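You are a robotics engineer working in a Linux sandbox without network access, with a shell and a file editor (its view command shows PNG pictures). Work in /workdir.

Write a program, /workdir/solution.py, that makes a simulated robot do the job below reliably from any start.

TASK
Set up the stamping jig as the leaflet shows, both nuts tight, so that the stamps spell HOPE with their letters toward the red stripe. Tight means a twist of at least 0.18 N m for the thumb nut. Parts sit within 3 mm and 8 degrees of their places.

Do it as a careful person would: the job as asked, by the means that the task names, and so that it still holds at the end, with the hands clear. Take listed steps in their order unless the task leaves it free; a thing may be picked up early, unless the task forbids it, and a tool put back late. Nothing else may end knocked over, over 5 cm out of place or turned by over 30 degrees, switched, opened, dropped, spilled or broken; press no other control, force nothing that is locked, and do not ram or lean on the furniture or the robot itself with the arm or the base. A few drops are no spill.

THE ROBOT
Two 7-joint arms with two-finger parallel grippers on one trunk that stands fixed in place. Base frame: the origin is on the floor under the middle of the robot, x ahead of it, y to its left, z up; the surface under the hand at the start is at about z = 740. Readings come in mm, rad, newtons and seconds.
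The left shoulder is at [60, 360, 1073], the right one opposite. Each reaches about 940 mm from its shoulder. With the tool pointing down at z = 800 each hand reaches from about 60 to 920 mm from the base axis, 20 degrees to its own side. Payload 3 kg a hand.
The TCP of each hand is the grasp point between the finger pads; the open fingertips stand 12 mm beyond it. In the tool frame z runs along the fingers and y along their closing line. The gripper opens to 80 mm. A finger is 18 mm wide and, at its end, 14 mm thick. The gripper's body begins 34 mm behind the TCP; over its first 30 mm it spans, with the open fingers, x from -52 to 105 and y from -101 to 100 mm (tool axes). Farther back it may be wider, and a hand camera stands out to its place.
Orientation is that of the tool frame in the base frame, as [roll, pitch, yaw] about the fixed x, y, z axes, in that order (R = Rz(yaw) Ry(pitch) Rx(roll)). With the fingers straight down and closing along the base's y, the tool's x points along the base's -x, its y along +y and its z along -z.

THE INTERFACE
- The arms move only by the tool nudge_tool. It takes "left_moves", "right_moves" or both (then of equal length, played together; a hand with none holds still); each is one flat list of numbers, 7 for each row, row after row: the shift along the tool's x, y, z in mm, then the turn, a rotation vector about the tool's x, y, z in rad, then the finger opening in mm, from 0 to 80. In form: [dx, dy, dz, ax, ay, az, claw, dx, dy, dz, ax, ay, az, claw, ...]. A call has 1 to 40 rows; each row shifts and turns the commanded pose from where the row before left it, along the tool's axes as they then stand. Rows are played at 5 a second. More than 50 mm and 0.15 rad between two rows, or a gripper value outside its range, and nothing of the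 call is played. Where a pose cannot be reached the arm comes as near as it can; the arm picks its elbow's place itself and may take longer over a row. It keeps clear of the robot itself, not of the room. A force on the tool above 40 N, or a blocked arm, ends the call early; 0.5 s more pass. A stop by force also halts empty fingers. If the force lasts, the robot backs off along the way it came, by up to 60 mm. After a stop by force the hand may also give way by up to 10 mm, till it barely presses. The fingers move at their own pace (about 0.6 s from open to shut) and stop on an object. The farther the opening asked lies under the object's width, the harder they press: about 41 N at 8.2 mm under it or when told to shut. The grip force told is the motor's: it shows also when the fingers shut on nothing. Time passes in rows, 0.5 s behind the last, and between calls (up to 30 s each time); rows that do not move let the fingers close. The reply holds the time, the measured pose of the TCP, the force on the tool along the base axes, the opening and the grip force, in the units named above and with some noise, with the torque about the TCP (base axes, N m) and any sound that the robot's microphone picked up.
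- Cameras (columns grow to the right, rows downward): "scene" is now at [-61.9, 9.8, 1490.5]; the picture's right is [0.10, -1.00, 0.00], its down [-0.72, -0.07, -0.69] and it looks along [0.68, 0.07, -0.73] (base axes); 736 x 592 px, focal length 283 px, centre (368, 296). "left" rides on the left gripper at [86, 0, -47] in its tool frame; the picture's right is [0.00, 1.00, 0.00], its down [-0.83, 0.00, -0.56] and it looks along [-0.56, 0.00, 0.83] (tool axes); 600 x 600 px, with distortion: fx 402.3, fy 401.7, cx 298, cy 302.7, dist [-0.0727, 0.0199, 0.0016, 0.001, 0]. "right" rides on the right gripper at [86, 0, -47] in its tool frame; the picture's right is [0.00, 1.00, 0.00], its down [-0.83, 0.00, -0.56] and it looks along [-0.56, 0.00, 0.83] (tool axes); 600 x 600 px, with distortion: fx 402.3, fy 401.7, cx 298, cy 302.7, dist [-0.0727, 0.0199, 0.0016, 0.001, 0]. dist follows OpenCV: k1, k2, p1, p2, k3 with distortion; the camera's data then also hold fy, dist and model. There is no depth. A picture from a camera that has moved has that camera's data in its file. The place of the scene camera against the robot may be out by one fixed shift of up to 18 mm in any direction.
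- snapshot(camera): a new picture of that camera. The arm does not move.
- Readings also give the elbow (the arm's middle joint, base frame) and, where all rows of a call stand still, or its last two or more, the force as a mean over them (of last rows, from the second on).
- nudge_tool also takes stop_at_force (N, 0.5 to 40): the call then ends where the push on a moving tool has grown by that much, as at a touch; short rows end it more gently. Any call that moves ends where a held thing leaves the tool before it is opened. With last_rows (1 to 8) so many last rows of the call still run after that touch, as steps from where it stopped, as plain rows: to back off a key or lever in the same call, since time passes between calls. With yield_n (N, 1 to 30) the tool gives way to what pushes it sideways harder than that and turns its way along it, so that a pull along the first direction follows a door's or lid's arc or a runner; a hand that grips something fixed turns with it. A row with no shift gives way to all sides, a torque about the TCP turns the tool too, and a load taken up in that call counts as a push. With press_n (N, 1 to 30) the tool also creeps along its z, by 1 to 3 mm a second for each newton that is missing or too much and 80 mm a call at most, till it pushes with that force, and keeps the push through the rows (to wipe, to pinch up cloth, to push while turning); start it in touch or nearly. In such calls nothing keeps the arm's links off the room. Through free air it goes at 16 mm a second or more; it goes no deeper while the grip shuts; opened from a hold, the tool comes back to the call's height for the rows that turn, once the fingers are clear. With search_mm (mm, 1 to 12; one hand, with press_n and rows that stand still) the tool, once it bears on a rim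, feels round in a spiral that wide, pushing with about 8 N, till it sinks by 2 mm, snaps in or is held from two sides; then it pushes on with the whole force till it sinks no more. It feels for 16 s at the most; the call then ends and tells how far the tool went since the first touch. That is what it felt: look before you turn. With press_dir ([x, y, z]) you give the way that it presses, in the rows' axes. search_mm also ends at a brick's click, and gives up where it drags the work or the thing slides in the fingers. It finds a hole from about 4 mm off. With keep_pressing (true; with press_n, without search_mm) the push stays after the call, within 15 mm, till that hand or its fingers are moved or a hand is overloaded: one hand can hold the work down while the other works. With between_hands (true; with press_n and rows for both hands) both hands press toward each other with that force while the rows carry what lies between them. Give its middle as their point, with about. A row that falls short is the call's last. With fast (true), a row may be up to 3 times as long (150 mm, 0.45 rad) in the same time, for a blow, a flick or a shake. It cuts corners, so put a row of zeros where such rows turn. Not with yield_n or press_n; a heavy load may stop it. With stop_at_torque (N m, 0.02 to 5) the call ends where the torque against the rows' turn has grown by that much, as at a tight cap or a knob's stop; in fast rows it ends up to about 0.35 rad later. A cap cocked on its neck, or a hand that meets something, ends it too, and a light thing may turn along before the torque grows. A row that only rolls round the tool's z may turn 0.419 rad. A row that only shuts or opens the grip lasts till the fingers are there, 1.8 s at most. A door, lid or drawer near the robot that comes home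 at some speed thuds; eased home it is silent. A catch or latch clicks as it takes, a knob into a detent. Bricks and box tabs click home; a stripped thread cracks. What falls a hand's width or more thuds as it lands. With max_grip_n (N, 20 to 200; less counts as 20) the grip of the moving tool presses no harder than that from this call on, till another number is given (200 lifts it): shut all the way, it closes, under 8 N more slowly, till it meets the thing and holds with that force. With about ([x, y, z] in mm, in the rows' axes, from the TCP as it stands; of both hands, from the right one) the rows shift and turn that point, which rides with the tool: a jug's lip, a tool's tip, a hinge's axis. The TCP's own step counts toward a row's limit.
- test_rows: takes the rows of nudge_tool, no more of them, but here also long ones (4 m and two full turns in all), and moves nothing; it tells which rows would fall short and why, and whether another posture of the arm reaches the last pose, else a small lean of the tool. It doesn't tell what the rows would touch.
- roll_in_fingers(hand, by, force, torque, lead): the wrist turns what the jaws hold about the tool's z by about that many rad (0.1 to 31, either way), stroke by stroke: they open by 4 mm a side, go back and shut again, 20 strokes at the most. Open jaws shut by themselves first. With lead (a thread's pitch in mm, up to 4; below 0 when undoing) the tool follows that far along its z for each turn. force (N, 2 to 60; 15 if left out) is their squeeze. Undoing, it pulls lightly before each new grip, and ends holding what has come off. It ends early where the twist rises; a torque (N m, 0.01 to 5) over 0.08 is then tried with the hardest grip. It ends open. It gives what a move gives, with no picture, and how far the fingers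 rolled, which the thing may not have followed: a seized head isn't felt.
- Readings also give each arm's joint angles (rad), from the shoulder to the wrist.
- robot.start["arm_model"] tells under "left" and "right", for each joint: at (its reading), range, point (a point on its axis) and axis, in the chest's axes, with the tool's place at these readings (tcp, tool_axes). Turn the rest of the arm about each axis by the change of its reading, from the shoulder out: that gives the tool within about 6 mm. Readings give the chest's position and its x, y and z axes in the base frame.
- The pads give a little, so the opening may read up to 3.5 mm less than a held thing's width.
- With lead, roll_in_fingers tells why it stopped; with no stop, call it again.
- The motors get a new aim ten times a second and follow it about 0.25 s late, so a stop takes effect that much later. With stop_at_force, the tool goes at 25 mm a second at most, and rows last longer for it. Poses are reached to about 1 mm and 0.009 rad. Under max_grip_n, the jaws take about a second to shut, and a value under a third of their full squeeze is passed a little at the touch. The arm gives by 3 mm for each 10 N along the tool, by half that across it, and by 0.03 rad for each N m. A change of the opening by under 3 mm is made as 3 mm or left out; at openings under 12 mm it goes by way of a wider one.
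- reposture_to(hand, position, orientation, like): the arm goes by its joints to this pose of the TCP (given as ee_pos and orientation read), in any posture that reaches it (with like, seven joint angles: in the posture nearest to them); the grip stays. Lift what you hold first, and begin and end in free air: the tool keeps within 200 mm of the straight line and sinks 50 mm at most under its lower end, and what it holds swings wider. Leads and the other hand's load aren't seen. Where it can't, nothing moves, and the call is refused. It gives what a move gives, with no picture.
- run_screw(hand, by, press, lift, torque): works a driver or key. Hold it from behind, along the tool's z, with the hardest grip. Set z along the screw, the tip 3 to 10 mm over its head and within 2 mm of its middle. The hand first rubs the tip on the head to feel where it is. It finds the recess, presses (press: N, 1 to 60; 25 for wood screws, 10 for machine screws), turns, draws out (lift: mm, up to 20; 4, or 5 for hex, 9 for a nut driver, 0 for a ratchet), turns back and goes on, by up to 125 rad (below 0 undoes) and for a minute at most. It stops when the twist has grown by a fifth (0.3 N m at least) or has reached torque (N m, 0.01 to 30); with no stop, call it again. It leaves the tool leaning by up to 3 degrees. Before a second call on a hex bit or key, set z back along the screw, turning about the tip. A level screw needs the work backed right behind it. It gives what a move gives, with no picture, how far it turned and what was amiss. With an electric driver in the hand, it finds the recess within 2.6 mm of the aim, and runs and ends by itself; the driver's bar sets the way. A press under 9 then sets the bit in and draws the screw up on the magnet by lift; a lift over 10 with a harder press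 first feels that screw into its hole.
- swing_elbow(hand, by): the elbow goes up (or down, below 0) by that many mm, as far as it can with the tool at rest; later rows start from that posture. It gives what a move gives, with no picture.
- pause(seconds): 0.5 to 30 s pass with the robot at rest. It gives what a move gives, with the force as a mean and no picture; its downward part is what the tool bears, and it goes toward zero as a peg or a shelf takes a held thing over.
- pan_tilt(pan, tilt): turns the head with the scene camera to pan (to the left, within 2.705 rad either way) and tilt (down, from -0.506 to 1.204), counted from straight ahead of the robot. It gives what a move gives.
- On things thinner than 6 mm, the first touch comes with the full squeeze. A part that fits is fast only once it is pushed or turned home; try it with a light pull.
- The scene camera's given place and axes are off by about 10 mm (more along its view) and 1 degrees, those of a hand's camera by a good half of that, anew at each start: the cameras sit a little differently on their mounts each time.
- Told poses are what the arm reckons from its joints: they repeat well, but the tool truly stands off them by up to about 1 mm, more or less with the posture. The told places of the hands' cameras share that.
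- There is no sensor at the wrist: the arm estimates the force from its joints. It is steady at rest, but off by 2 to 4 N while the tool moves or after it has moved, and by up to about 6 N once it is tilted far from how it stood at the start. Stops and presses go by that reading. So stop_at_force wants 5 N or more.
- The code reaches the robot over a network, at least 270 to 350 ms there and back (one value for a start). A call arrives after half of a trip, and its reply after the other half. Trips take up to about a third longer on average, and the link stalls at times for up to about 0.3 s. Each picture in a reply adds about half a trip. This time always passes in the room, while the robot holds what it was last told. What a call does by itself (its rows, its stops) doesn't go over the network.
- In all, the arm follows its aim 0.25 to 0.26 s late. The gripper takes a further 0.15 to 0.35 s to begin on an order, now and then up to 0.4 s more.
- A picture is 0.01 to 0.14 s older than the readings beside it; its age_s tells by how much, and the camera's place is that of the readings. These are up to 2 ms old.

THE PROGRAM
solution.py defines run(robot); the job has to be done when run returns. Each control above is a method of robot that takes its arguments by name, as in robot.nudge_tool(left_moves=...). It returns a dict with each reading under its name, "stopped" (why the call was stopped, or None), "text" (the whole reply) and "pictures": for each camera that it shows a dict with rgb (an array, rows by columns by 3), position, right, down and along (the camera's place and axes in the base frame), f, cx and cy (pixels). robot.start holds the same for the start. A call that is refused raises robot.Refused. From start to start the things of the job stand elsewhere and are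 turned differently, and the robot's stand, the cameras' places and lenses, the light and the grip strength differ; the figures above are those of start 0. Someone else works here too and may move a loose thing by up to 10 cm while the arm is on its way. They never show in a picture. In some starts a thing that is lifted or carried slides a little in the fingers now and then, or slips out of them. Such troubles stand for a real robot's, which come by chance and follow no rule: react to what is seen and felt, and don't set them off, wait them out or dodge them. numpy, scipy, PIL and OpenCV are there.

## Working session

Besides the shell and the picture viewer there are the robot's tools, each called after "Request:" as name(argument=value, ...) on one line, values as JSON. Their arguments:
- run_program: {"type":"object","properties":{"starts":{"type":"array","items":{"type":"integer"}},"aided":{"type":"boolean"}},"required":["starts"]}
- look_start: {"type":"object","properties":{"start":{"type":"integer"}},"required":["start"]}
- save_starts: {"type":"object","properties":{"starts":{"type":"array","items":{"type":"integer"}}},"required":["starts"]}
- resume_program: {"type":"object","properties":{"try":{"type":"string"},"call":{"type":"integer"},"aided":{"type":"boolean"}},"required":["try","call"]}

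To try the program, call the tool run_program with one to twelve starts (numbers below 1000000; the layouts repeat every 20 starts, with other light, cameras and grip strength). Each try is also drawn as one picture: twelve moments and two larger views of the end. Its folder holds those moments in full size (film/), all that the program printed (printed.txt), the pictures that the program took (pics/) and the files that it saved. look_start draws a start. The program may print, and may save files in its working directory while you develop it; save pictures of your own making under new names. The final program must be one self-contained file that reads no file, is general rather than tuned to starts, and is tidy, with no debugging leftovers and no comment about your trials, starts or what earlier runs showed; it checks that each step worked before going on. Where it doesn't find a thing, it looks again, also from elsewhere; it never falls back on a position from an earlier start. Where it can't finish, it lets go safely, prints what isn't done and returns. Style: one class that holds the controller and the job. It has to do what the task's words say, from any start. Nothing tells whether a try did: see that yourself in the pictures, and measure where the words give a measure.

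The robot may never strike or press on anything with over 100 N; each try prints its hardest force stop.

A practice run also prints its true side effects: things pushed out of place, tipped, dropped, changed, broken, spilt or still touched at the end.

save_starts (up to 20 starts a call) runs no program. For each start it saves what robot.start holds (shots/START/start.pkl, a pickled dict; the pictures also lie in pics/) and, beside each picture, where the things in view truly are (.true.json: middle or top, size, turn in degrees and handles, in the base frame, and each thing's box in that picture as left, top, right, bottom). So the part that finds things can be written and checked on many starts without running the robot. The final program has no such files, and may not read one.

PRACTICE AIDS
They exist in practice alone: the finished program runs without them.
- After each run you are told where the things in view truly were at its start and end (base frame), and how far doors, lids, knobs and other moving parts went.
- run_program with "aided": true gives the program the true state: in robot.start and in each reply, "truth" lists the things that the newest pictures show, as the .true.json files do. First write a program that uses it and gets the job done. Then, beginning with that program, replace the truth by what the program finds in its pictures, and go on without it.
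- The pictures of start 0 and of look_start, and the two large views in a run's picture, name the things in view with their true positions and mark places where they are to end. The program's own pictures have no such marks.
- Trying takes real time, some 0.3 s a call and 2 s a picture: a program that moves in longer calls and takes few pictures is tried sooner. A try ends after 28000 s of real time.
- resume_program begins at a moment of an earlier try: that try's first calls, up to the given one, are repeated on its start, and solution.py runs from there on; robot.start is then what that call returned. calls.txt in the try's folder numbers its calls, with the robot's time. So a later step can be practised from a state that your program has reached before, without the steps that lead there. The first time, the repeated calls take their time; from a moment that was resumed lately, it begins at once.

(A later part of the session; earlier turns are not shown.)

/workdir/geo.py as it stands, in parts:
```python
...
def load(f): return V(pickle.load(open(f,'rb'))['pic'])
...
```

View /workdir/v/b.png

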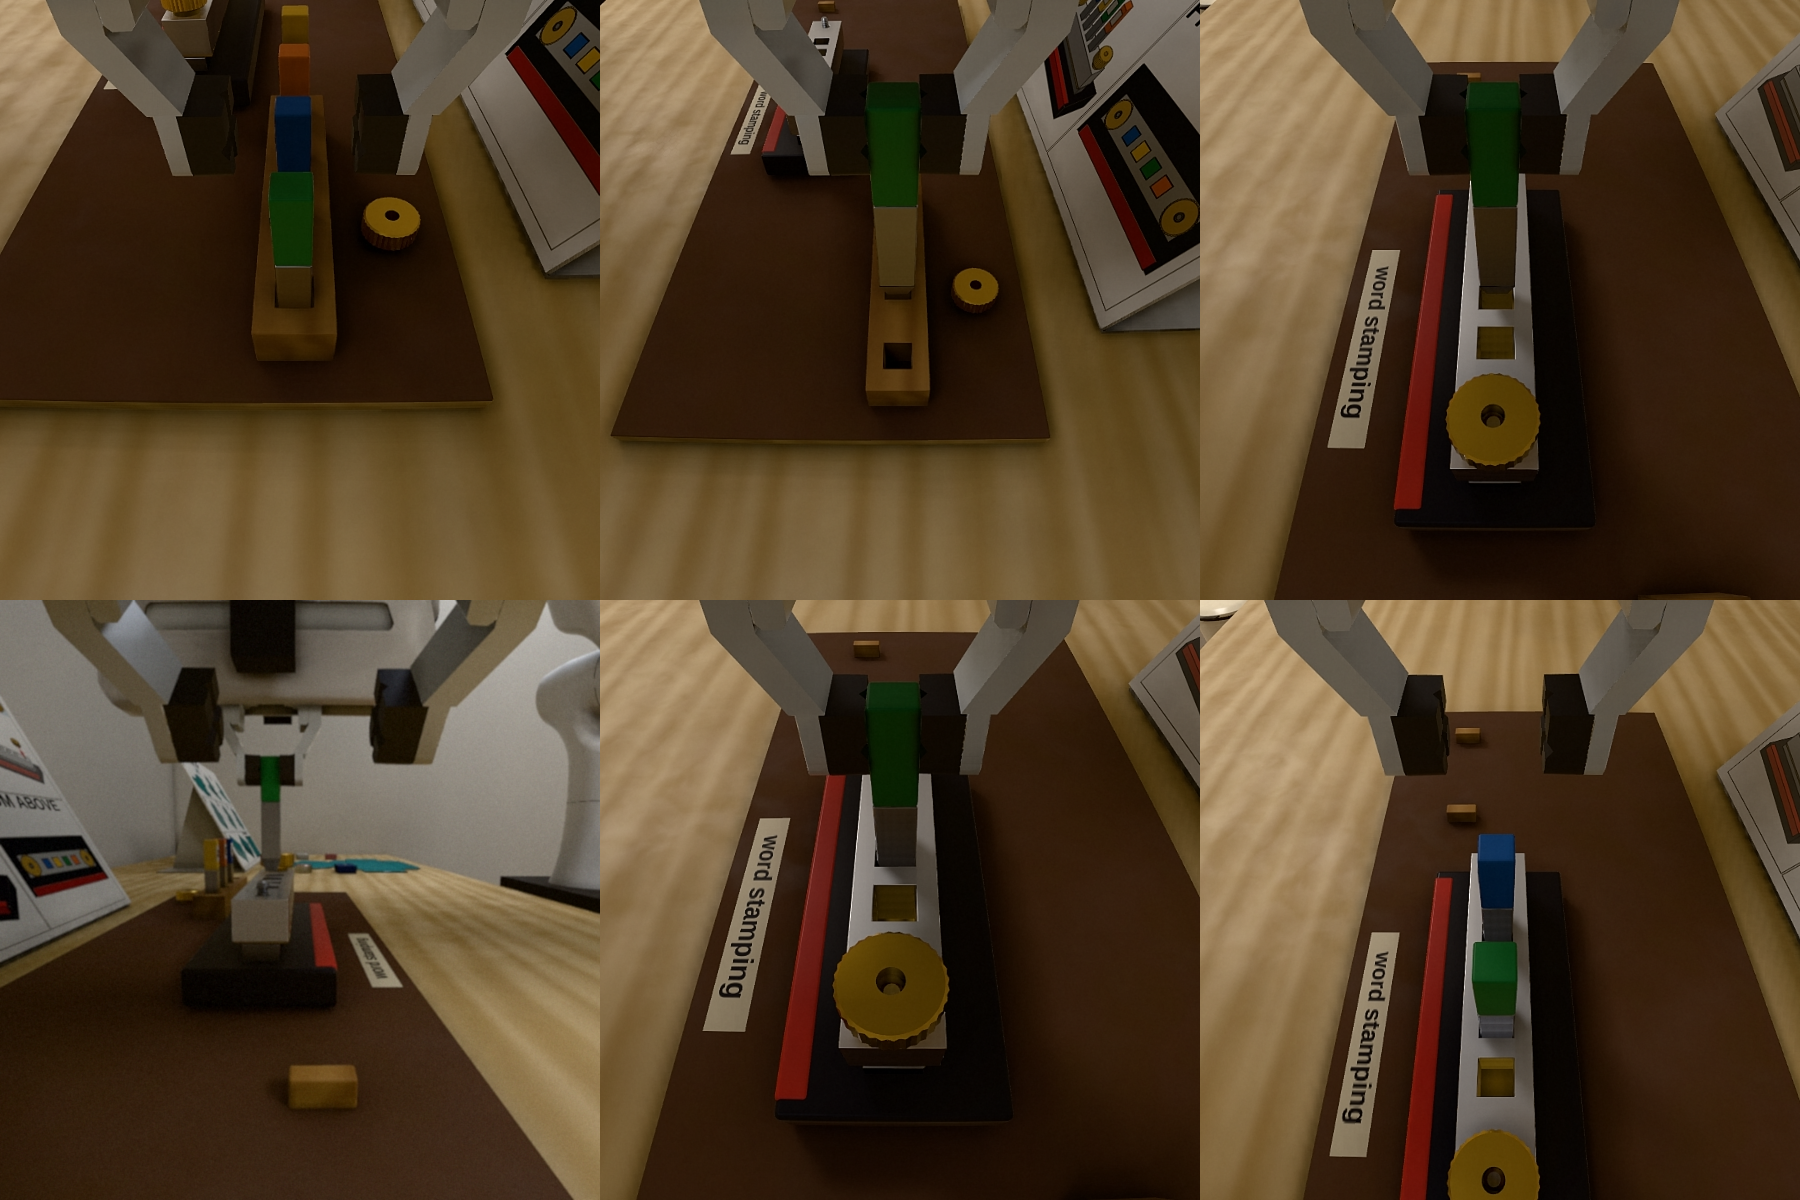

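```bash
cd /workdir; ls; cat base.py; cat geo.py; cat t3.py; cat mont.py
```

```text
base.py
c1.npy
geo.py
mont.py
pics
runs
shots
solution.py
start0
t1.py
t2.py
t3.py
t4.py
v
import numpy as np, cv2, pickle
from scipy.spatial.transform import Rotation as Rot
np.set_printoptions(suppress=True,precision=3)
DOWN = np.diag([-1.0, 1.0, -1.0])
def Rz(a): return Rot.from_rotvec([0,0,a]).as_matrix()
def Ry(a): return Rot.from_rotvec([0,a,0]).as_matrix()
def Rx(a): return Rot.from_rotvec([a,0,0]).as_matrix()
H=np.pi/2
class Base:
    def __init__(s, robot):
        s.r = robot; s.last = robot.start
        s.grip = {h: robot.start[h+'_width'] if robot.start[h+'_finger_force']<5 else 0 for h in ('left','right')}
        s.cmd={h:s.pose(h) for h in ('left','right')}
    def pose(s,h):
        return np.array(s.last[h+'_ee_pos'],float), Rot.from_euler('xyz',s.last[h+'_orientation']).as_matrix()
    def yaw(s,h,p,R,now=False):
        sg=1 if h=='right' else -1
        mid=np.arctan2(p[1]+sg*360,p[0]-60)+sg*(-s.last[h+'_joint angles'][6] if now else 0.785)
        y=np.arctan2(-R[0,1],R[1,1])
        return mid+(y-mid+np.pi)%(2*np.pi)-np.pi
    def rows(s,h,p,R,g,step=40,ang=0.14):
        p0,R0=s.cmd[h]
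        y0,y1=s.yaw(h,p0,R0,True),s.yaw(h,p,R); A=Rz(-y0)@R0; rv=Rot.from_matrix(A.T@Rz(-y1)@R).as_rotvec()
        n=int(max(1,np.ceil(np.linalg.norm(p-p0)/step),np.ceil(np.hypot(np.linalg.norm(rv),y1-y0)/ang*1.02)))
        out=[];Rc=R0
        for i in range(1,n+1):
            Rn=Rz(y0+(y1-y0)*i/n)@A@Rot.from_rotvec(rv*i/n).as_matrix()
            out.append(list(Rc.T@(p-p0)/n)+list(Rot.from_matrix(Rc.T@Rn).as_rotvec())+[g]); Rc=Rn
        return out
    def show(s,h,p,R,tag=''):
        p1,R1=s.pose(h)
        print(tag,h,'->',np.round(p,1),'err',np.round(p1-p,1),np.round(Rot.from_matrix(R1@R.T).as_rotvec(),3),'F',s.last[h+'_force'],'T',s.last[h+'_wrist_torque'],'w',s.last[h+'_width'],s.last[h+'_finger_force'],(s.last['stopped'] or '')[:70],'t',s.last['time_s'])
        ex={k:v for k,v in s.last.items() if not k.startswith(('left_','right_','chest','head','left j','right j','stopped in')) and k not in('stopped','text','time_s','truth','pictures')}
        if ex: print('    ',ex)
    def move(s,h,p=None,R=None,g=None,step=40,hold=1,**kw):
        p0,R0=s.cmd[h]
        p=p0 if p is None else np.array(p,float); R=R0 if R is None else R
        if g is not None: s.grip[h]=g
        rows=s.rows(h,p,R,s.grip[h],step)+[[0]*6+[s.grip[h]]]*hold
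        for i in range(0,len(rows),40):
            s.last=s.r.nudge_tool(**{h+'_moves':[float(x) for r in rows[i:i+40] for x in r]},**kw)
            if s.last['stopped']: break
        s.cmd[h]=s.pose(h) if s.last['stopped'] or 'press_n' in kw else (p,R)
        s.show(h,p,R)
        if 'out of reach' in s.last['text']: raise RuntimeError('reach')
        return s.last
    def fine(s,h,p,R,tol=0.3,rtol=0.004):
        p=np.array(p,float); s.move(h,p,R)
        for i in range(8):
            p1,R1=s.pose(h); e=p-p1; r=Rot.from_matrix(R@R1.T).as_rotvec()
            if np.linalg.norm(e[:2])<tol and abs(r).max()<rtol: break
            pc,Rc=s.cmd[h]; s.move(h,pc+e*.7,Rot.from_rotvec(r*.7).as_matrix()@Rc,hold=0)
        print('fine',i,e,r)
    def rel(s,h,d,**kw): return s.move(h,s.cmd[h][0]+d,**kw)
    def truth(s,key):
        print('TRUTH',[(t['name'],t['centre'],t['yaw'],t['tilt'],t['foot_top_z']) for t in s.tr if key in t['name']])
    def snap(s,h,name):
        r=s.r.snapshot(camera=h)
        pic=r['pictures'][h]; s.tr=r.get('truth',[])
        d={k:v for k,v in s.last.items() if k!='pictures'}
        pickle.dump(dict(pic=pic,rd=d,truth=s.tr),open(name+'.pkl','wb'))
        cv2.imwrite(name+'.png',pic['rgb'][:,:,::-1])
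        return r
import numpy as np, cv2, pickle, glob, json
from scipy.spatial.transform import Rotation as Rot
from scipy.optimize import least_squares
from scipy.ndimage import map_coordinates, gaussian_filter1d
from mont import mont
class V:
    def __init__(s,pic):
        s.pic=pic; s.rgb=pic['rgb']; s.img=cv2.GaussianBlur(s.rgb.astype(np.float32),(0,0),0.7)
        R=np.array([pic['right'],pic['down'],pic['along']],float).T
        u,_,vt=np.linalg.svd(R); s.R0=u@vt; s.p0=np.array(pic['position'],float)
        s.k=pic.get('dist',[0]*5); s.f=np.array([pic['f'],pic.get('fy',pic['f'])]); s.c=np.array([pic['cx'],pic['cy']])
    def pose(s,c): return s.p0+s.R0@c[:3], s.R0@Rot.from_rotvec(c[3:6]).as_matrix()
    def proj(s,P,c):
        p,R=s.pose(c); q=(P-p)@R; z=np.maximum(q[...,2],1); x=q[...,0]/z; y=q[...,1]/z
        k1,k2,p1,p2,k3=s.k; r2=np.minimum(x*x+y*y,3); g=1+r2*(k1+r2*(k2+r2*k3))
        return np.stack([x*g+2*p1*x*y+p2*(r2+2*x*x),y*g+p1*(r2+2*y*y)+2*p2*x*y],-1)*s.f+s.c
    def ray(s,uv,c):
        K=np.array([[s.f[0],0,s.c[0]],[0,s.f[1],s.c[1]],[0,0,1]])
        q=cv2.undistortPoints(np.array(uv,float).reshape(-1,1,2),K,np.array(s.k,float)).reshape(-1,2)
        p,R=s.pose(c); return p,np.c_[q,np.ones(len(q))]@R.T
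    def rect(s,c,x0,x1,y0,y1,z,sc):
        X,Y=np.meshgrid(np.arange(x1,x0,-1/sc),np.arange(y1,y0,-1/sc),indexing='ij')
        uv=s.proj(np.stack([X,Y,X*0+z],-1),c).astype(np.float32)
        return cv2.remap(s.rgb,uv[...,0],uv[...,1],cv2.INTER_CUBIC)
def load(f): return V(pickle.load(open(f,'rb'))['pic'])
def grid(im,x1,y1,sc,step=10):
    im=np.ascontiguousarray(im[:,:,::-1]); im=(255*(im/255.)**0.7).astype(np.uint8)
    for x in range(int(x1),int(x1-im.shape[0]/sc),-1):
        if x%step==0: r=int(round((x1-x)*sc)); cv2.line(im,(0,r),(12,r),(0,255,0),1); cv2.putText(im,str(x),(14,r+4),0,0.35,(0,255,0))
    for y in range(int(y1),int(y1-im.shape[1]/sc),-1):
        if y%step==0: r=int(round((y1-y)*sc)); cv2.line(im,(r,0),(r,12),(0,255,0),1); cv2.putText(im,str(y),(r-8,24),0,0.35,(0,255,0))
    return im
from geo import *
vs=[load(f'runs/003_start1/cal{i}.pkl') for i in range(12)]
c=np.load('c1.npy'); c[3:]=Rot.from_rotvec(c[3:]).as_rotvec(); print(c)
F={'label':('r',[523,50,8,55,749.2],1),'anvil':('r',[587,50,9,72,776.5],1),'stripe':('r',[556,50,5,80,768],2),
'plate':('r',[562,240,13,70,760.5],1),'guide':('r',[632,240,13,72,769],1),
'ph1':('c',[562,300,3.4,760.5],-1),'ph2':('c',[562,180,3.4,760.5],-1),'gh1':('c',[632,300,3.4,769],-1),'gh2':('c',[632,180,3.4,769],-1),
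'board':('r',[617,50,110,280,749],-1)}
for k,y in enumerate([270,250,230,210]): F[f'sq{k}']=('r',[632,y,6.4,6.4,769],-1)
def pts(t,p,name):
    if t=='r':
        x,y,a,b,z=p; P=[];N=[];S=[]
        na={'board':40,'label':5,'anvil':5,'stripe':3,'plate':7,'guide':7}.get(name,3); nb={'board':100,'label':25,'anvil':30,'stripe':30,'plate':30,'guide':30}.get(name,3)
        for k,s in enumerate((1,-1)):
            for u in (np.arange(nb)+1)/(nb+1)*2-1: P.append([x+s*a,y+u*b,z]);N.append([s,0,0]);S.append(k)
            for u in (np.arange(na)+1)/(na+1)*2-1: P.append([x+u*a,y+s*b,z]);N.append([0,s,0]);S.append(k+2)
        return np.array(P),np.array(N,float),np.array(S)
    x,y,r,z=p; a=np.arange(12)*np.pi/6; N=np.c_[np.cos(a),np.sin(a),0*a]; return np.array([x,y,z])+r*N,N,0*a
def meas(v,c,P,N,pol,L):
    uv=v.proj(P,c); T=np.cross(N,[0,0,1.]); t=v.proj(P+T*.1,c)-uv; t/=np.linalg.norm(t,axis=1)[:,None]+1e-9
    n=np.c_[t[:,1],-t[:,0]]; n*=np.sign(np.sum(n*(v.proj(P+N*.1,c)-uv),1))[:,None]
    s=np.arange(-L-2,L+2.01,.25)
    im=v.img.mean(2) if abs(pol)==1 else v.img[...,0]-v.img[...,1]
    pr=0
    for o in (-1,0,1):
        q=uv[:,None]+s[None,:,None]*n[:,None]+o*t[:,None]
        pr=pr+map_coordinates(im,[q[...,1],q[...,0]],order=1,mode='nearest')/3
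    g=-np.sign(pol)*gaussian_filter1d(pr,2.5,axis=1,order=1)*4
    i=np.argmax(g[:,8:-8],1)+8; k=np.arange(len(i)); a,b,d=g[k,i-1],g[k,i],g[k,i+1]
    off=s[i]+.25*np.clip((a-d)/(2*(a-2*b+d)-1e-9),-1,1)
    ok=(b>4)&(abs(off)<L-.2)&(uv>8).all(1)&(uv<592).all(1)&~((uv[:,1]>415)&((uv[:,0]<170)|(uv[:,0]>430)))
    return uv+off[:,None]*n,n,ok
x=np.concatenate([c,[0]*9]+[f[1] for f in F.values()]); idx={};a=15; f0=vs[0].f.copy();c0=vs[0].c.copy();k0=np.array(vs[0].k); import sys; FREE=int(sys.argv[1])
for k,f in F.items(): idx[k]=slice(a,a+len(f[1])); a+=len(f[1])
nx=len(x); x=np.r_[x,np.zeros(6*len(vs))]
for L in (4,2.5,2):
    M=[]
    for i,v in enumerate(vs):
        for k,f in F.items():
            P,N,S=pts(f[0],x[idx[k]],k); q,n,ok=meas(v,x[:6]+x[nx+6*i:nx+6*i+6],P,N,f[2],L)
            if k=='stripe': ok&=(v.p0-P).__mul__(N).sum(1)<0
            if ok.sum()>2: M.append((i,k,q,n,ok,S))
    def res(x,parts=False):
        for v in vs: v.f=f0+x[7:9]*FREE; v.c=c0+x[9:11]*FREE; v.k=k0+np.r_[x[11:15],0]*FREE
        o=[]; PP={k:pts(f[0],x[idx[k]],k)[0] for k,f in F.items()}
        for i,k,q,n,ok,S in M:
            o.append(np.sum((vs[i].proj(PP[k][ok],x[:6]+x[nx+6*i:nx+6*i+6])-q[ok])*n[ok],1)+x[6]*np.sign(F[k][2]))
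        if parts: return o
        return np.concatenate(o+[(x[nx:].reshape(-1,6)/[.2,.2,.2,.0006,.0006,.0006]).ravel()*.5])
    for it in range(3):
        r0=res(x); J=np.array([(res(x+np.eye(len(x))[j]*1e-5)-r0)/1e-5 for j in range(len(x))]).T
        d=np.zeros(len(x))
        for _ in range(10):
            e=r0+J@d; w=1/(1+(e/.4)**2); w[-6*len(vs):]=1
            d=-np.linalg.solve(J.T@(J*w[:,None])+1e-6*np.eye(len(x)),J.T@(w*r0))
        x=x+d
    print(L,np.median(abs(res(x))))
np.set_printoptions(suppress=True);print(x[:15].round(4)); 
for k in F: print(k,x[idx[k]].round(2))
np.set_printoptions(suppress=True)
print((x[nx:].reshape(-1,6)*[1,1,1,1e3,1e3,1e3]).round(2)); 
o=res(x,True)
for (i,k,q,n,ok,S),e in zip(M,o):
    if k in('anvil','label','stripe','plate','guide'): print(i,k,[round(float(np.median(e[S[ok]==s])),2) if (S[ok]==s).sum()>1 else None for s in range(4)],end='; ')
import sys,cv2,numpy as np
def mont(ims,cols,out=None):
    h=max(i.shape[0] for i in ims); w=max(i.shape[1] for i in ims)
    rows=(len(ims)+cols-1)//cols
    M=np.zeros((rows*h,cols*w,3),np.uint8)
    for k,i in enumerate(ims):
        if i.ndim==2: i=cv2.cvtColor(i,cv2.COLOR_GRAY2BGR)
        M[k//cols*h:k//cols*h+i.shape[0],k%cols*w:k%cols*w+i.shape[1]]=i
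    if out: cv2.imwrite(out,M)
    return M
if __name__=='__main__':
    mont([cv2.imread(f) for f in sys.argv[3:]],int(sys.argv[2]),sys.argv[1])
```

```bash
cd /workdir; cat solution.py; ls runs runs/*; cat shots/0/pics/000_scene.true.json | head -c 3500
```

```text
import numpy as np, cv2, pickle
from scipy.spatial.transform import Rotation as Rot
np.set_printoptions(suppress=True,precision=3)
DOWN = np.diag([-1.0, 1.0, -1.0])
def Rz(a): return Rot.from_rotvec([0,0,a]).as_matrix()
def Ry(a): return Rot.from_rotvec([0,a,0]).as_matrix()
def Rx(a): return Rot.from_rotvec([a,0,0]).as_matrix()
H=np.pi/2
class Base:
    def __init__(s, robot):
        s.r = robot; s.last = robot.start
        s.grip = {h: robot.start[h+'_width'] if robot.start[h+'_finger_force']<5 else 0 for h in ('left','right')}
        s.cmd={h:s.pose(h) for h in ('left','right')}
    def pose(s,h):
        return np.array(s.last[h+'_ee_pos'],float), Rot.from_euler('xyz',s.last[h+'_orientation']).as_matrix()
    def yaw(s,h,p,R,now=False):
        sg=1 if h=='right' else -1
        mid=np.arctan2(p[1]+sg*360,p[0]-60)+sg*(-s.last[h+'_joint angles'][6] if now else 0.785)
        y=np.arctan2(-R[0,1],R[1,1])
        return mid+(y-mid+np.pi)%(2*np.pi)-np.pi
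    def rows(s,h,p,R,g,step=40,ang=0.14):
        p0,R0=s.cmd[h]
        y0,y1=s.yaw(h,p0,R0,True),s.yaw(h,p,R); A=Rz(-y0)@R0; rv=Rot.from_matrix(A.T@Rz(-y1)@R).as_rotvec()
        n=int(max(1,np.ceil(np.linalg.norm(p-p0)/step),np.ceil(np.hypot(np.linalg.norm(rv),y1-y0)/ang*1.02)))
        out=[];Rc=R0
        for i in range(1,n+1):
            Rn=Rz(y0+(y1-y0)*i/n)@A@Rot.from_rotvec(rv*i/n).as_matrix()
            out.append(list(Rc.T@(p-p0)/n)+list(Rot.from_matrix(Rc.T@Rn).as_rotvec())+[g]); Rc=Rn
        return out
    def show(s,h,p,R,tag=''):
        p1,R1=s.pose(h)
        print(tag,h,'->',np.round(p,1),'err',np.round(p1-p,1),np.round(Rot.from_matrix(R1@R.T).as_rotvec(),3),'F',s.last[h+'_force'],'T',s.last[h+'_wrist_torque'],'w',s.last[h+'_width'],s.last[h+'_finger_force'],(s.last['stopped'] or '')[:70],'t',s.last['time_s'])
        ex={k:v for k,v in s.last.items() if not k.startswith(('left_','right_','chest','head','left j','right j','stopped in')) and k not in('stopped','text','time_s','truth','pictures')}
        if ex: print('    ',ex)
    def move(s,h,p=None,R=None,g=None,step=40,hold=1,**kw):
        p0,R0=s.cmd[h]
        p=p0 if p is None else np.array(p,float); R=R0 if R is None else R
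        if g is not None: s.grip[h]=g
        rows=s.rows(h,p,R,s.grip[h],step)+[[0]*6+[s.grip[h]]]*hold
        for i in range(0,len(rows),40):
            s.last=s.r.nudge_tool(**{h+'_moves':[float(x) for r in rows[i:i+40] for x in r]},**kw)
            if s.last['stopped']: break
        s.cmd[h]=s.pose(h) if s.last['stopped'] or 'press_n' in kw else (p,R)
        s.show(h,p,R)
        if 'out of reach' in s.last['text']: raise RuntimeError('reach')
        return s.last
    def fine(s,h,p,R,tol=0.3,rtol=0.004):
        p=np.array(p,float); s.move(h,p,R)
        for i in range(8):
            p1,R1=s.pose(h); e=p-p1; r=Rot.from_matrix(R@R1.T).as_rotvec()
            if np.linalg.norm(e[:2])<tol and abs(r).max()<rtol: break
            pc,Rc=s.cmd[h]; s.move(h,pc+e*.7,Rot.from_rotvec(r*.7).as_matrix()@Rc,hold=0)
        print('fine',i,e,r)
    def rel(s,h,d,**kw): return s.move(h,s.cmd[h][0]+d,**kw)
    def truth(s,key):
        print('TRUTH',[(t['name'],t['centre'],t['yaw'],t['tilt'],t['foot_top_z']) for t in s.tr if key in t['name']])
    def snap(s,h,name):
        r=s.r.snapshot(camera=h)
        pic=r['pictures'][h]; s.tr=r.get('truth',[])
        d={k:v for k,v in s.last.items() if k!='pictures'}
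        pickle.dump(dict(pic=pic,rd=d,truth=s.tr),open(name+'.pkl','wb'))
        cv2.imwrite(name+'.png',pic['rgb'][:,:,::-1])
        return r
def run(robot):
    b=Base(robot); L='left'; R='right'
    RL=Rz(-H)@DOWN; RR=Rz(H)@DOWN
    p=b.cmd[R][0]
    b.move(R,p,Rz(1.5)@DOWN); print(b.last['right_joint angles'],b.last['right_elbow'])
    for i in range(2):
        b.last=robot.roll_in_fingers(hand=R,by=6,lead=1.0,torque=0.3); b.show(R,*b.cmd[R]); b.cmd[R]=b.pose(R); print(b.last['stopped'])
        b.snap(R,f'n{5+i}'); b.truth('nut')
    b.move(R,g=50,hold=2); b.rel(R,[0,0,70]); b.snap(R,'n8'); b.truth('nut'); b.truth('guide')
    for k,(y,yt) in enumerate([(-195,40),(-155,80)]):
        b.move(R,[652,y,890],RR,30); b.move(R,[652,y,840]); b.snap(R,f's{k}0')
        b.fine(R,[652,y,815],RR,tol=.6); b.move(R,g=0,hold=3); b.rel(R,[0,0,30],step=5); b.rel(R,[0,0,50]); b.snap(R,f's{k}1'); b.truth('letter')
        b.move(R,[587,yt,895]); b.fine(R,[587,yt,869],RR); b.snap(R,f's{k}2'); b.truth('letter')
        if k==0:
            b.move(L,[570,200,860],Rz(-1.5708)@Ry(-0.8)@DOWN); b.snap(L,'side'); b.move(L,[560,350,950],DOWN)
        b.rel(R,[0,0,-28],step=2,stop_at_force=6); b.snap(R,f's{k}3'); b.truth('letter')
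        b.move(R,g=24,hold=3); b.rel(R,[0,0,50]); b.snap(R,f's{k}4'); b.truth('letter')
runs:
002_start1
003_start1
004_start1
005_start1
006_start1
007_start1

runs/002_start1:
calls.txt
film
film.png
guide1.pkl
guide1.png
jig1.pkl
jig1.png
jig2.pkl
jig2.png
leaf1.pkl
leaf1.png
leaf2.pkl
leaf2.png
leaf3.pkl
leaf3.png
leaf4.pkl
leaf4.png
leaf5.pkl
leaf5.png
leaf6.pkl
leaf6.png
nut1.pkl
nut1.png
pics
plate1.pkl
plate1.png
plate2.pkl
plate2.png
printed.txt
solution.py
st1.pkl
st1.png
st2.pkl
st2.png

runs/003_start1:
cal0.pkl
cal0.png
cal1.pkl
cal1.png
cal10.pkl
cal10.png
cal11.pkl
cal11.png
cal12.pkl
cal12.png
cal13.pkl
cal13.png
cal14.pkl
cal14.png
cal15.pkl
cal15.png
cal2.pkl
cal2.png
cal3.pkl
cal3.png
cal4.pkl
cal4.png
cal5.pkl
cal5.png
cal6.pkl
cal6.png
cal7.pkl
cal7.png
cal8.pkl
cal8.png
cal9.pkl
cal9.png
calls.txt
film
film.png
hand1.pkl
hand1.png
hand2.pkl
hand2.png
hand3.pkl
hand3.png
hand4.pkl
hand4.png
pics
printed.txt
solution.py

runs/004_start1:
calls.txt
film
film.png
g0.pkl
g0.png
g1.pkl
g1.png
g2.pkl
g2.png
g3.pkl
g3.png
g4.pkl
g4.png
g5.pkl
g5.png
n0.pkl
n0.png
n1.pkl
n1.png
n2.pkl
n2.png
n3.pkl
n3.png
n4.pkl
n4.png
n5.pkl
n5.png
n6.pkl
n6.png
n7.pkl
n7.png
n8.pkl
n8.png
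p0.pkl
p0.png
p1.pkl
p1.png
p2.pkl
p2.png
p3.pkl
p3.png
p4.pkl
p4.png
p5.pkl
p5.png
pics
printed.txt
solution.py

runs/005_start1:
calls.txt
film
film.png
hand1.pkl
hand1.png
hand2.pkl
hand2.png
hand3.pkl
hand3.png
n0.pkl
n0.png
n1.pkl
n1.png
n2.pkl
n2.png
n2b.pkl
n2b.png
n2c.pkl
n2c.png
n3.pkl
n3.png
n4.pkl
n4.png
n5.pkl
n5.png
n6.pkl
n6.png
n7.pkl
n7.png
n8.pkl
n8.png
pics
printed.txt
s00.pkl
s00.png
s01.pkl
s01.png
s02.pkl
s02.png
s03.pkl
s03.png
s04.pkl
s04.png
s10.pkl
s10.png
s11.pkl
s11.png
s12.pkl
s12.png
s13.pkl
s13.png
s14.pkl
s14.png
solution.py

runs/006_start1:
calls.txt
film
film.png
pics
printed.txt
solution.py

runs/007_start1:
calls.txt
film
film.png
n5.pkl
n5.png
n6.pkl
n6.png
n8.pkl
n8.png
pics
printed.txt
s00.pkl
s00.png
s01.pkl
s01.png
s02.pkl
s02.png
s03.pkl
s03.png
s04.pkl
s04.png
s10.pkl
s10.png
s11.pkl
s11.png
s12.pkl
s12.png
s13.pkl
s13.png
s14.pkl
s14.png
side.pkl
side.png
solution.py
{"time_s": 0.0, "things": [{"name": "brass name plate", "centre": [612.0, 240.0, 760.0], "size": [140.0, 26.0, 2.0], "yaw": -90.0, "tilt": 0, "foot_top_z": [759.0, 760.0], "box": [299, 298, 339, 306]}, {"name": "stamp guide", "centre": [570.0, 100.0, 759.0], "size": [144.0, 26.0, 20.0], "yaw": -88.0, "tilt": 0, "foot_top_z": [749.0, 769.0], "box": [335, 308, 377, 320]}, {"name": "blue letter stamp", "centre": [702.0, -155.0, 785.0], "size": [12.0, 12.0, 72.0], "yaw": -90.0, "tilt": 0, "foot_top_z": [749.0, 821.0], "box": [427, 279, 433, 291]}, {"name": "yellow letter stamp", "centre": [702.0, -75.0, 785.0], "size": [12.0, 12.0, 72.0], "yaw": -90.0, "tilt": 0, "foot_top_z": [749.0, 821.0], "box": [405, 277, 410, 290]}, {"name": "green letter stamp", "centre": [702.0, -195.0, 785.0], "size": [12.0, 12.0, 72.0], "yaw": -90.0, "tilt": 0, "foot_top_z": [749.0, 821.0], "box":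 [438, 280, 444, 292]}, {"name": "orange letter stamp", "centre": [702.0, -115.0, 785.0], "size": [12.0, 12.0, 72.0], "yaw": -90.0, "tilt": 0, "foot_top_z": [749.0, 821.0], "box": [416, 278, 421, 291]}, {"name": "thumb nut", "centre": [767.0, -203.0, 756.0], "size": [26.0, 26.0, 14.0], "yaw": 167.0, "tilt": 0, "foot_top_z": [749.0, 763.0]}, {"name": "thumb nut", "centre": [649.0, -223.0, 756.0], "size": [26.0, 26.0, 14.0], "yaw": 60.0, "tilt": 0, "foot_top_z": [749.0, 763.0], "box": [444, 301, 452, 308]}, {"name": "stamping jig", "centre": [637.0, 50.0, 777.0], "size": [170.0, 70.0, 57.0], "yaw": -90.0, "tilt": 0, "foot_top_z": [749.0, 806.0], "box": [347, 290, 396, 311]}, {"name": "brown job board", "centre": [667.0, 50.0, 755.0], "size": [560.0, 220.0, 31.0], "yaw": -90.0, "tilt": 0, "foot_top_z": [740.0, 771.0], "box": [291, 273, 452, 327]}, {"name": "stamping jig leaflet", "centre": [921.0, 135.0, 873.0], "size": [420.0, 193.0, 265.0], "yaw": -97.0, "tilt": 0, "foot_top_z": [740.0, 1005.0], "box": [304, 191, 415, 276]}, {"name": "pendant box", "centre": [522.0, -560.0, 749.0], "size": [56.0, 40.0, 18.0], "yaw": -86.0, "tilt": 0, "foot_top_z": [740.0, 758.0], "box": [545, 335, 570, 349]}, {"name": "wax tin", "centre": [612.0, -560.0, 748.0], "size": [38.0, 38.0, 17.0], "yaw": -90.0, "tilt": 0, "foot_top_z": [740.0, 757.0], "box": [541, 315, 555, 326]}, {"name": "teal mailer left inner wall", "centre": [432.0, -586.0, 741.0], "handles": [[432.0, -568.0, 741.0]], "moves": "turns", "axis": [1.0, 0.0, 0.0], "pivot": [432.0, -612.0, 741.0], "now": -0.0, "shut_open": [90.0, 0.0], "box": [562, 355, 593, 385]}]}
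```

```bash
cd /workdir; python mont.py v/a.png 3 runs/002_start1/jig1.png runs/002_start1/st1.png runs/002_start1/nut1.png runs/004_start1/p2.png runs/005_start1/n2.png runs/007_start1/s02.png; python - <<'E'
import pickle
d=pickle.load(open('shots/0/start.pkl','rb'))
print(d.keys())
import json
print(json.dumps(d['arm_model'])[:2500])
print({k:v for k,v in d['pictures']['scene'].items() if k!='rgb'})
print({k:v for k,v in d['pictures']['left'].items() if k!='rgb'})
E
```

```text
dict_keys(['stopped', 'text', 'time_s', 'left_ee_pos', 'left_orientation', 'left_force', 'left_wrist_torque', 'left_width', 'left_finger_force', 'left_joint angles', 'left_elbow', 'right_ee_pos', 'right_orientation', 'right_force', 'right_wrist_torque', 'right_width', 'right_finger_force', 'right_joint angles', 'right_elbow', 'chest position', 'chest axes', 'head pan, tilt', 'pictures', 'arm_model'])
{"left": {"at": [0.17575, 0.16284, 0.09285, 1.88199, -0.01693, 1.09694, 0.27594], "range": [[-2.86234, 2.86234], [-1.72788, 1.72788], [-2.86234, 2.86234], [0.10472, 3.03687], [-2.86234, 2.86234], [-0.57596, 3.12414], [-3.64774, 2.07694]], "point": [[60.0, 360.0, 0.0], [60.0, 360.0, 0.0], [110.4, 351.0, 311.8], [188.9, 329.3, 298.5], [554.4, 227.6, 196.9], [554.4, 227.6, 196.9], [639.2, 203.7, 90.0]], "axis": [[0.0, 0.0, -1.0], [0.1748, 0.9846, 0.0], [-0.1596, 0.0283, -0.9868], [0.2642, 0.9643, -0.015], [-0.8566, 0.2418, 0.4557], [0.2717, 0.9624, 0.0], [-0.0007, 0.0001, 1.0]], "slides": [false, false, false, false, false, false, false], "tcp": [639.2, 203.7, -10.0], "tool_axes": [[-1.0, -0.0008, -0.0007], [-0.0008, 1.0, -0.0001], [0.0007, -0.0001, -1.0]]}, "right": {"at": [0.0075, -0.20089, 0.08029, 2.29214, 0.01763, 1.04947, 0.07627], "range": [[-2.86234, 2.86234], [-1.72788, 1.72788], [-2.86234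, 2.86234], [0.10472, 3.03687], [-2.86234, 2.86234], [-0.57596, 3.12414], [-3.64774, 2.07694]], "point": [[60.0, -360.0, 0.0], [60.0, -360.0, 0.0], [-3.0, -360.5, 309.6], [77.5, -353.3, 326.1], [450.4, -322.9, 206.4], [450.4, -322.9, 206.4], [538.1, -316.2, 99.4]], "axis": [[0.0, 0.0, 1.0], [-0.0075, 1.0, 0.0], [-0.1995, -0.0015, 0.9799], [-0.0861, 0.9962, -0.016], [0.8647, 0.0667, -0.4978], [-0.0773, 0.997, -0.0007], [0.0003, -0.0006, -1.0]], "slides": [false, false, false, false, false, false, false], "tcp": [538.2, -316.3, -0.6], "tool_axes": [[-1.0, -0.0011, -0.0003], [-0.0011, 1.0, -0.0006], [0.0003, -0.0006, -1.0]]}}
{'position': array([ -61.9,    9.8, 1490.5]), 'right': array([ 0.0959, -0.9954,  0.    ]), 'down': array([-0.7248, -0.0699, -0.6854]), 'along': array([ 0.6823,  0.0658, -0.7281]), 'f': 282.8, 'cx': 368.0, 'cy': 296.0, 'age_s': 0.127}
{'position': array([ 553. ,  203.8, 1110. ]), 'right': array([-0.0017,  1.    , -0.0014]), 'down': array([0.8265, 0.0023, 0.563 ]), 'along': array([ 5.630e-01, -1.000e-04, -8.265e-01]), 'f': 402.3, 'cx': 298.0, 'cy': 302.7, 'fy': 401.7, 'dist': array([-0.0727,  0.0199,  0.0016,  0.001 ,  0.    ]), 'model': 'radial', 'age_s': 0.118}
```

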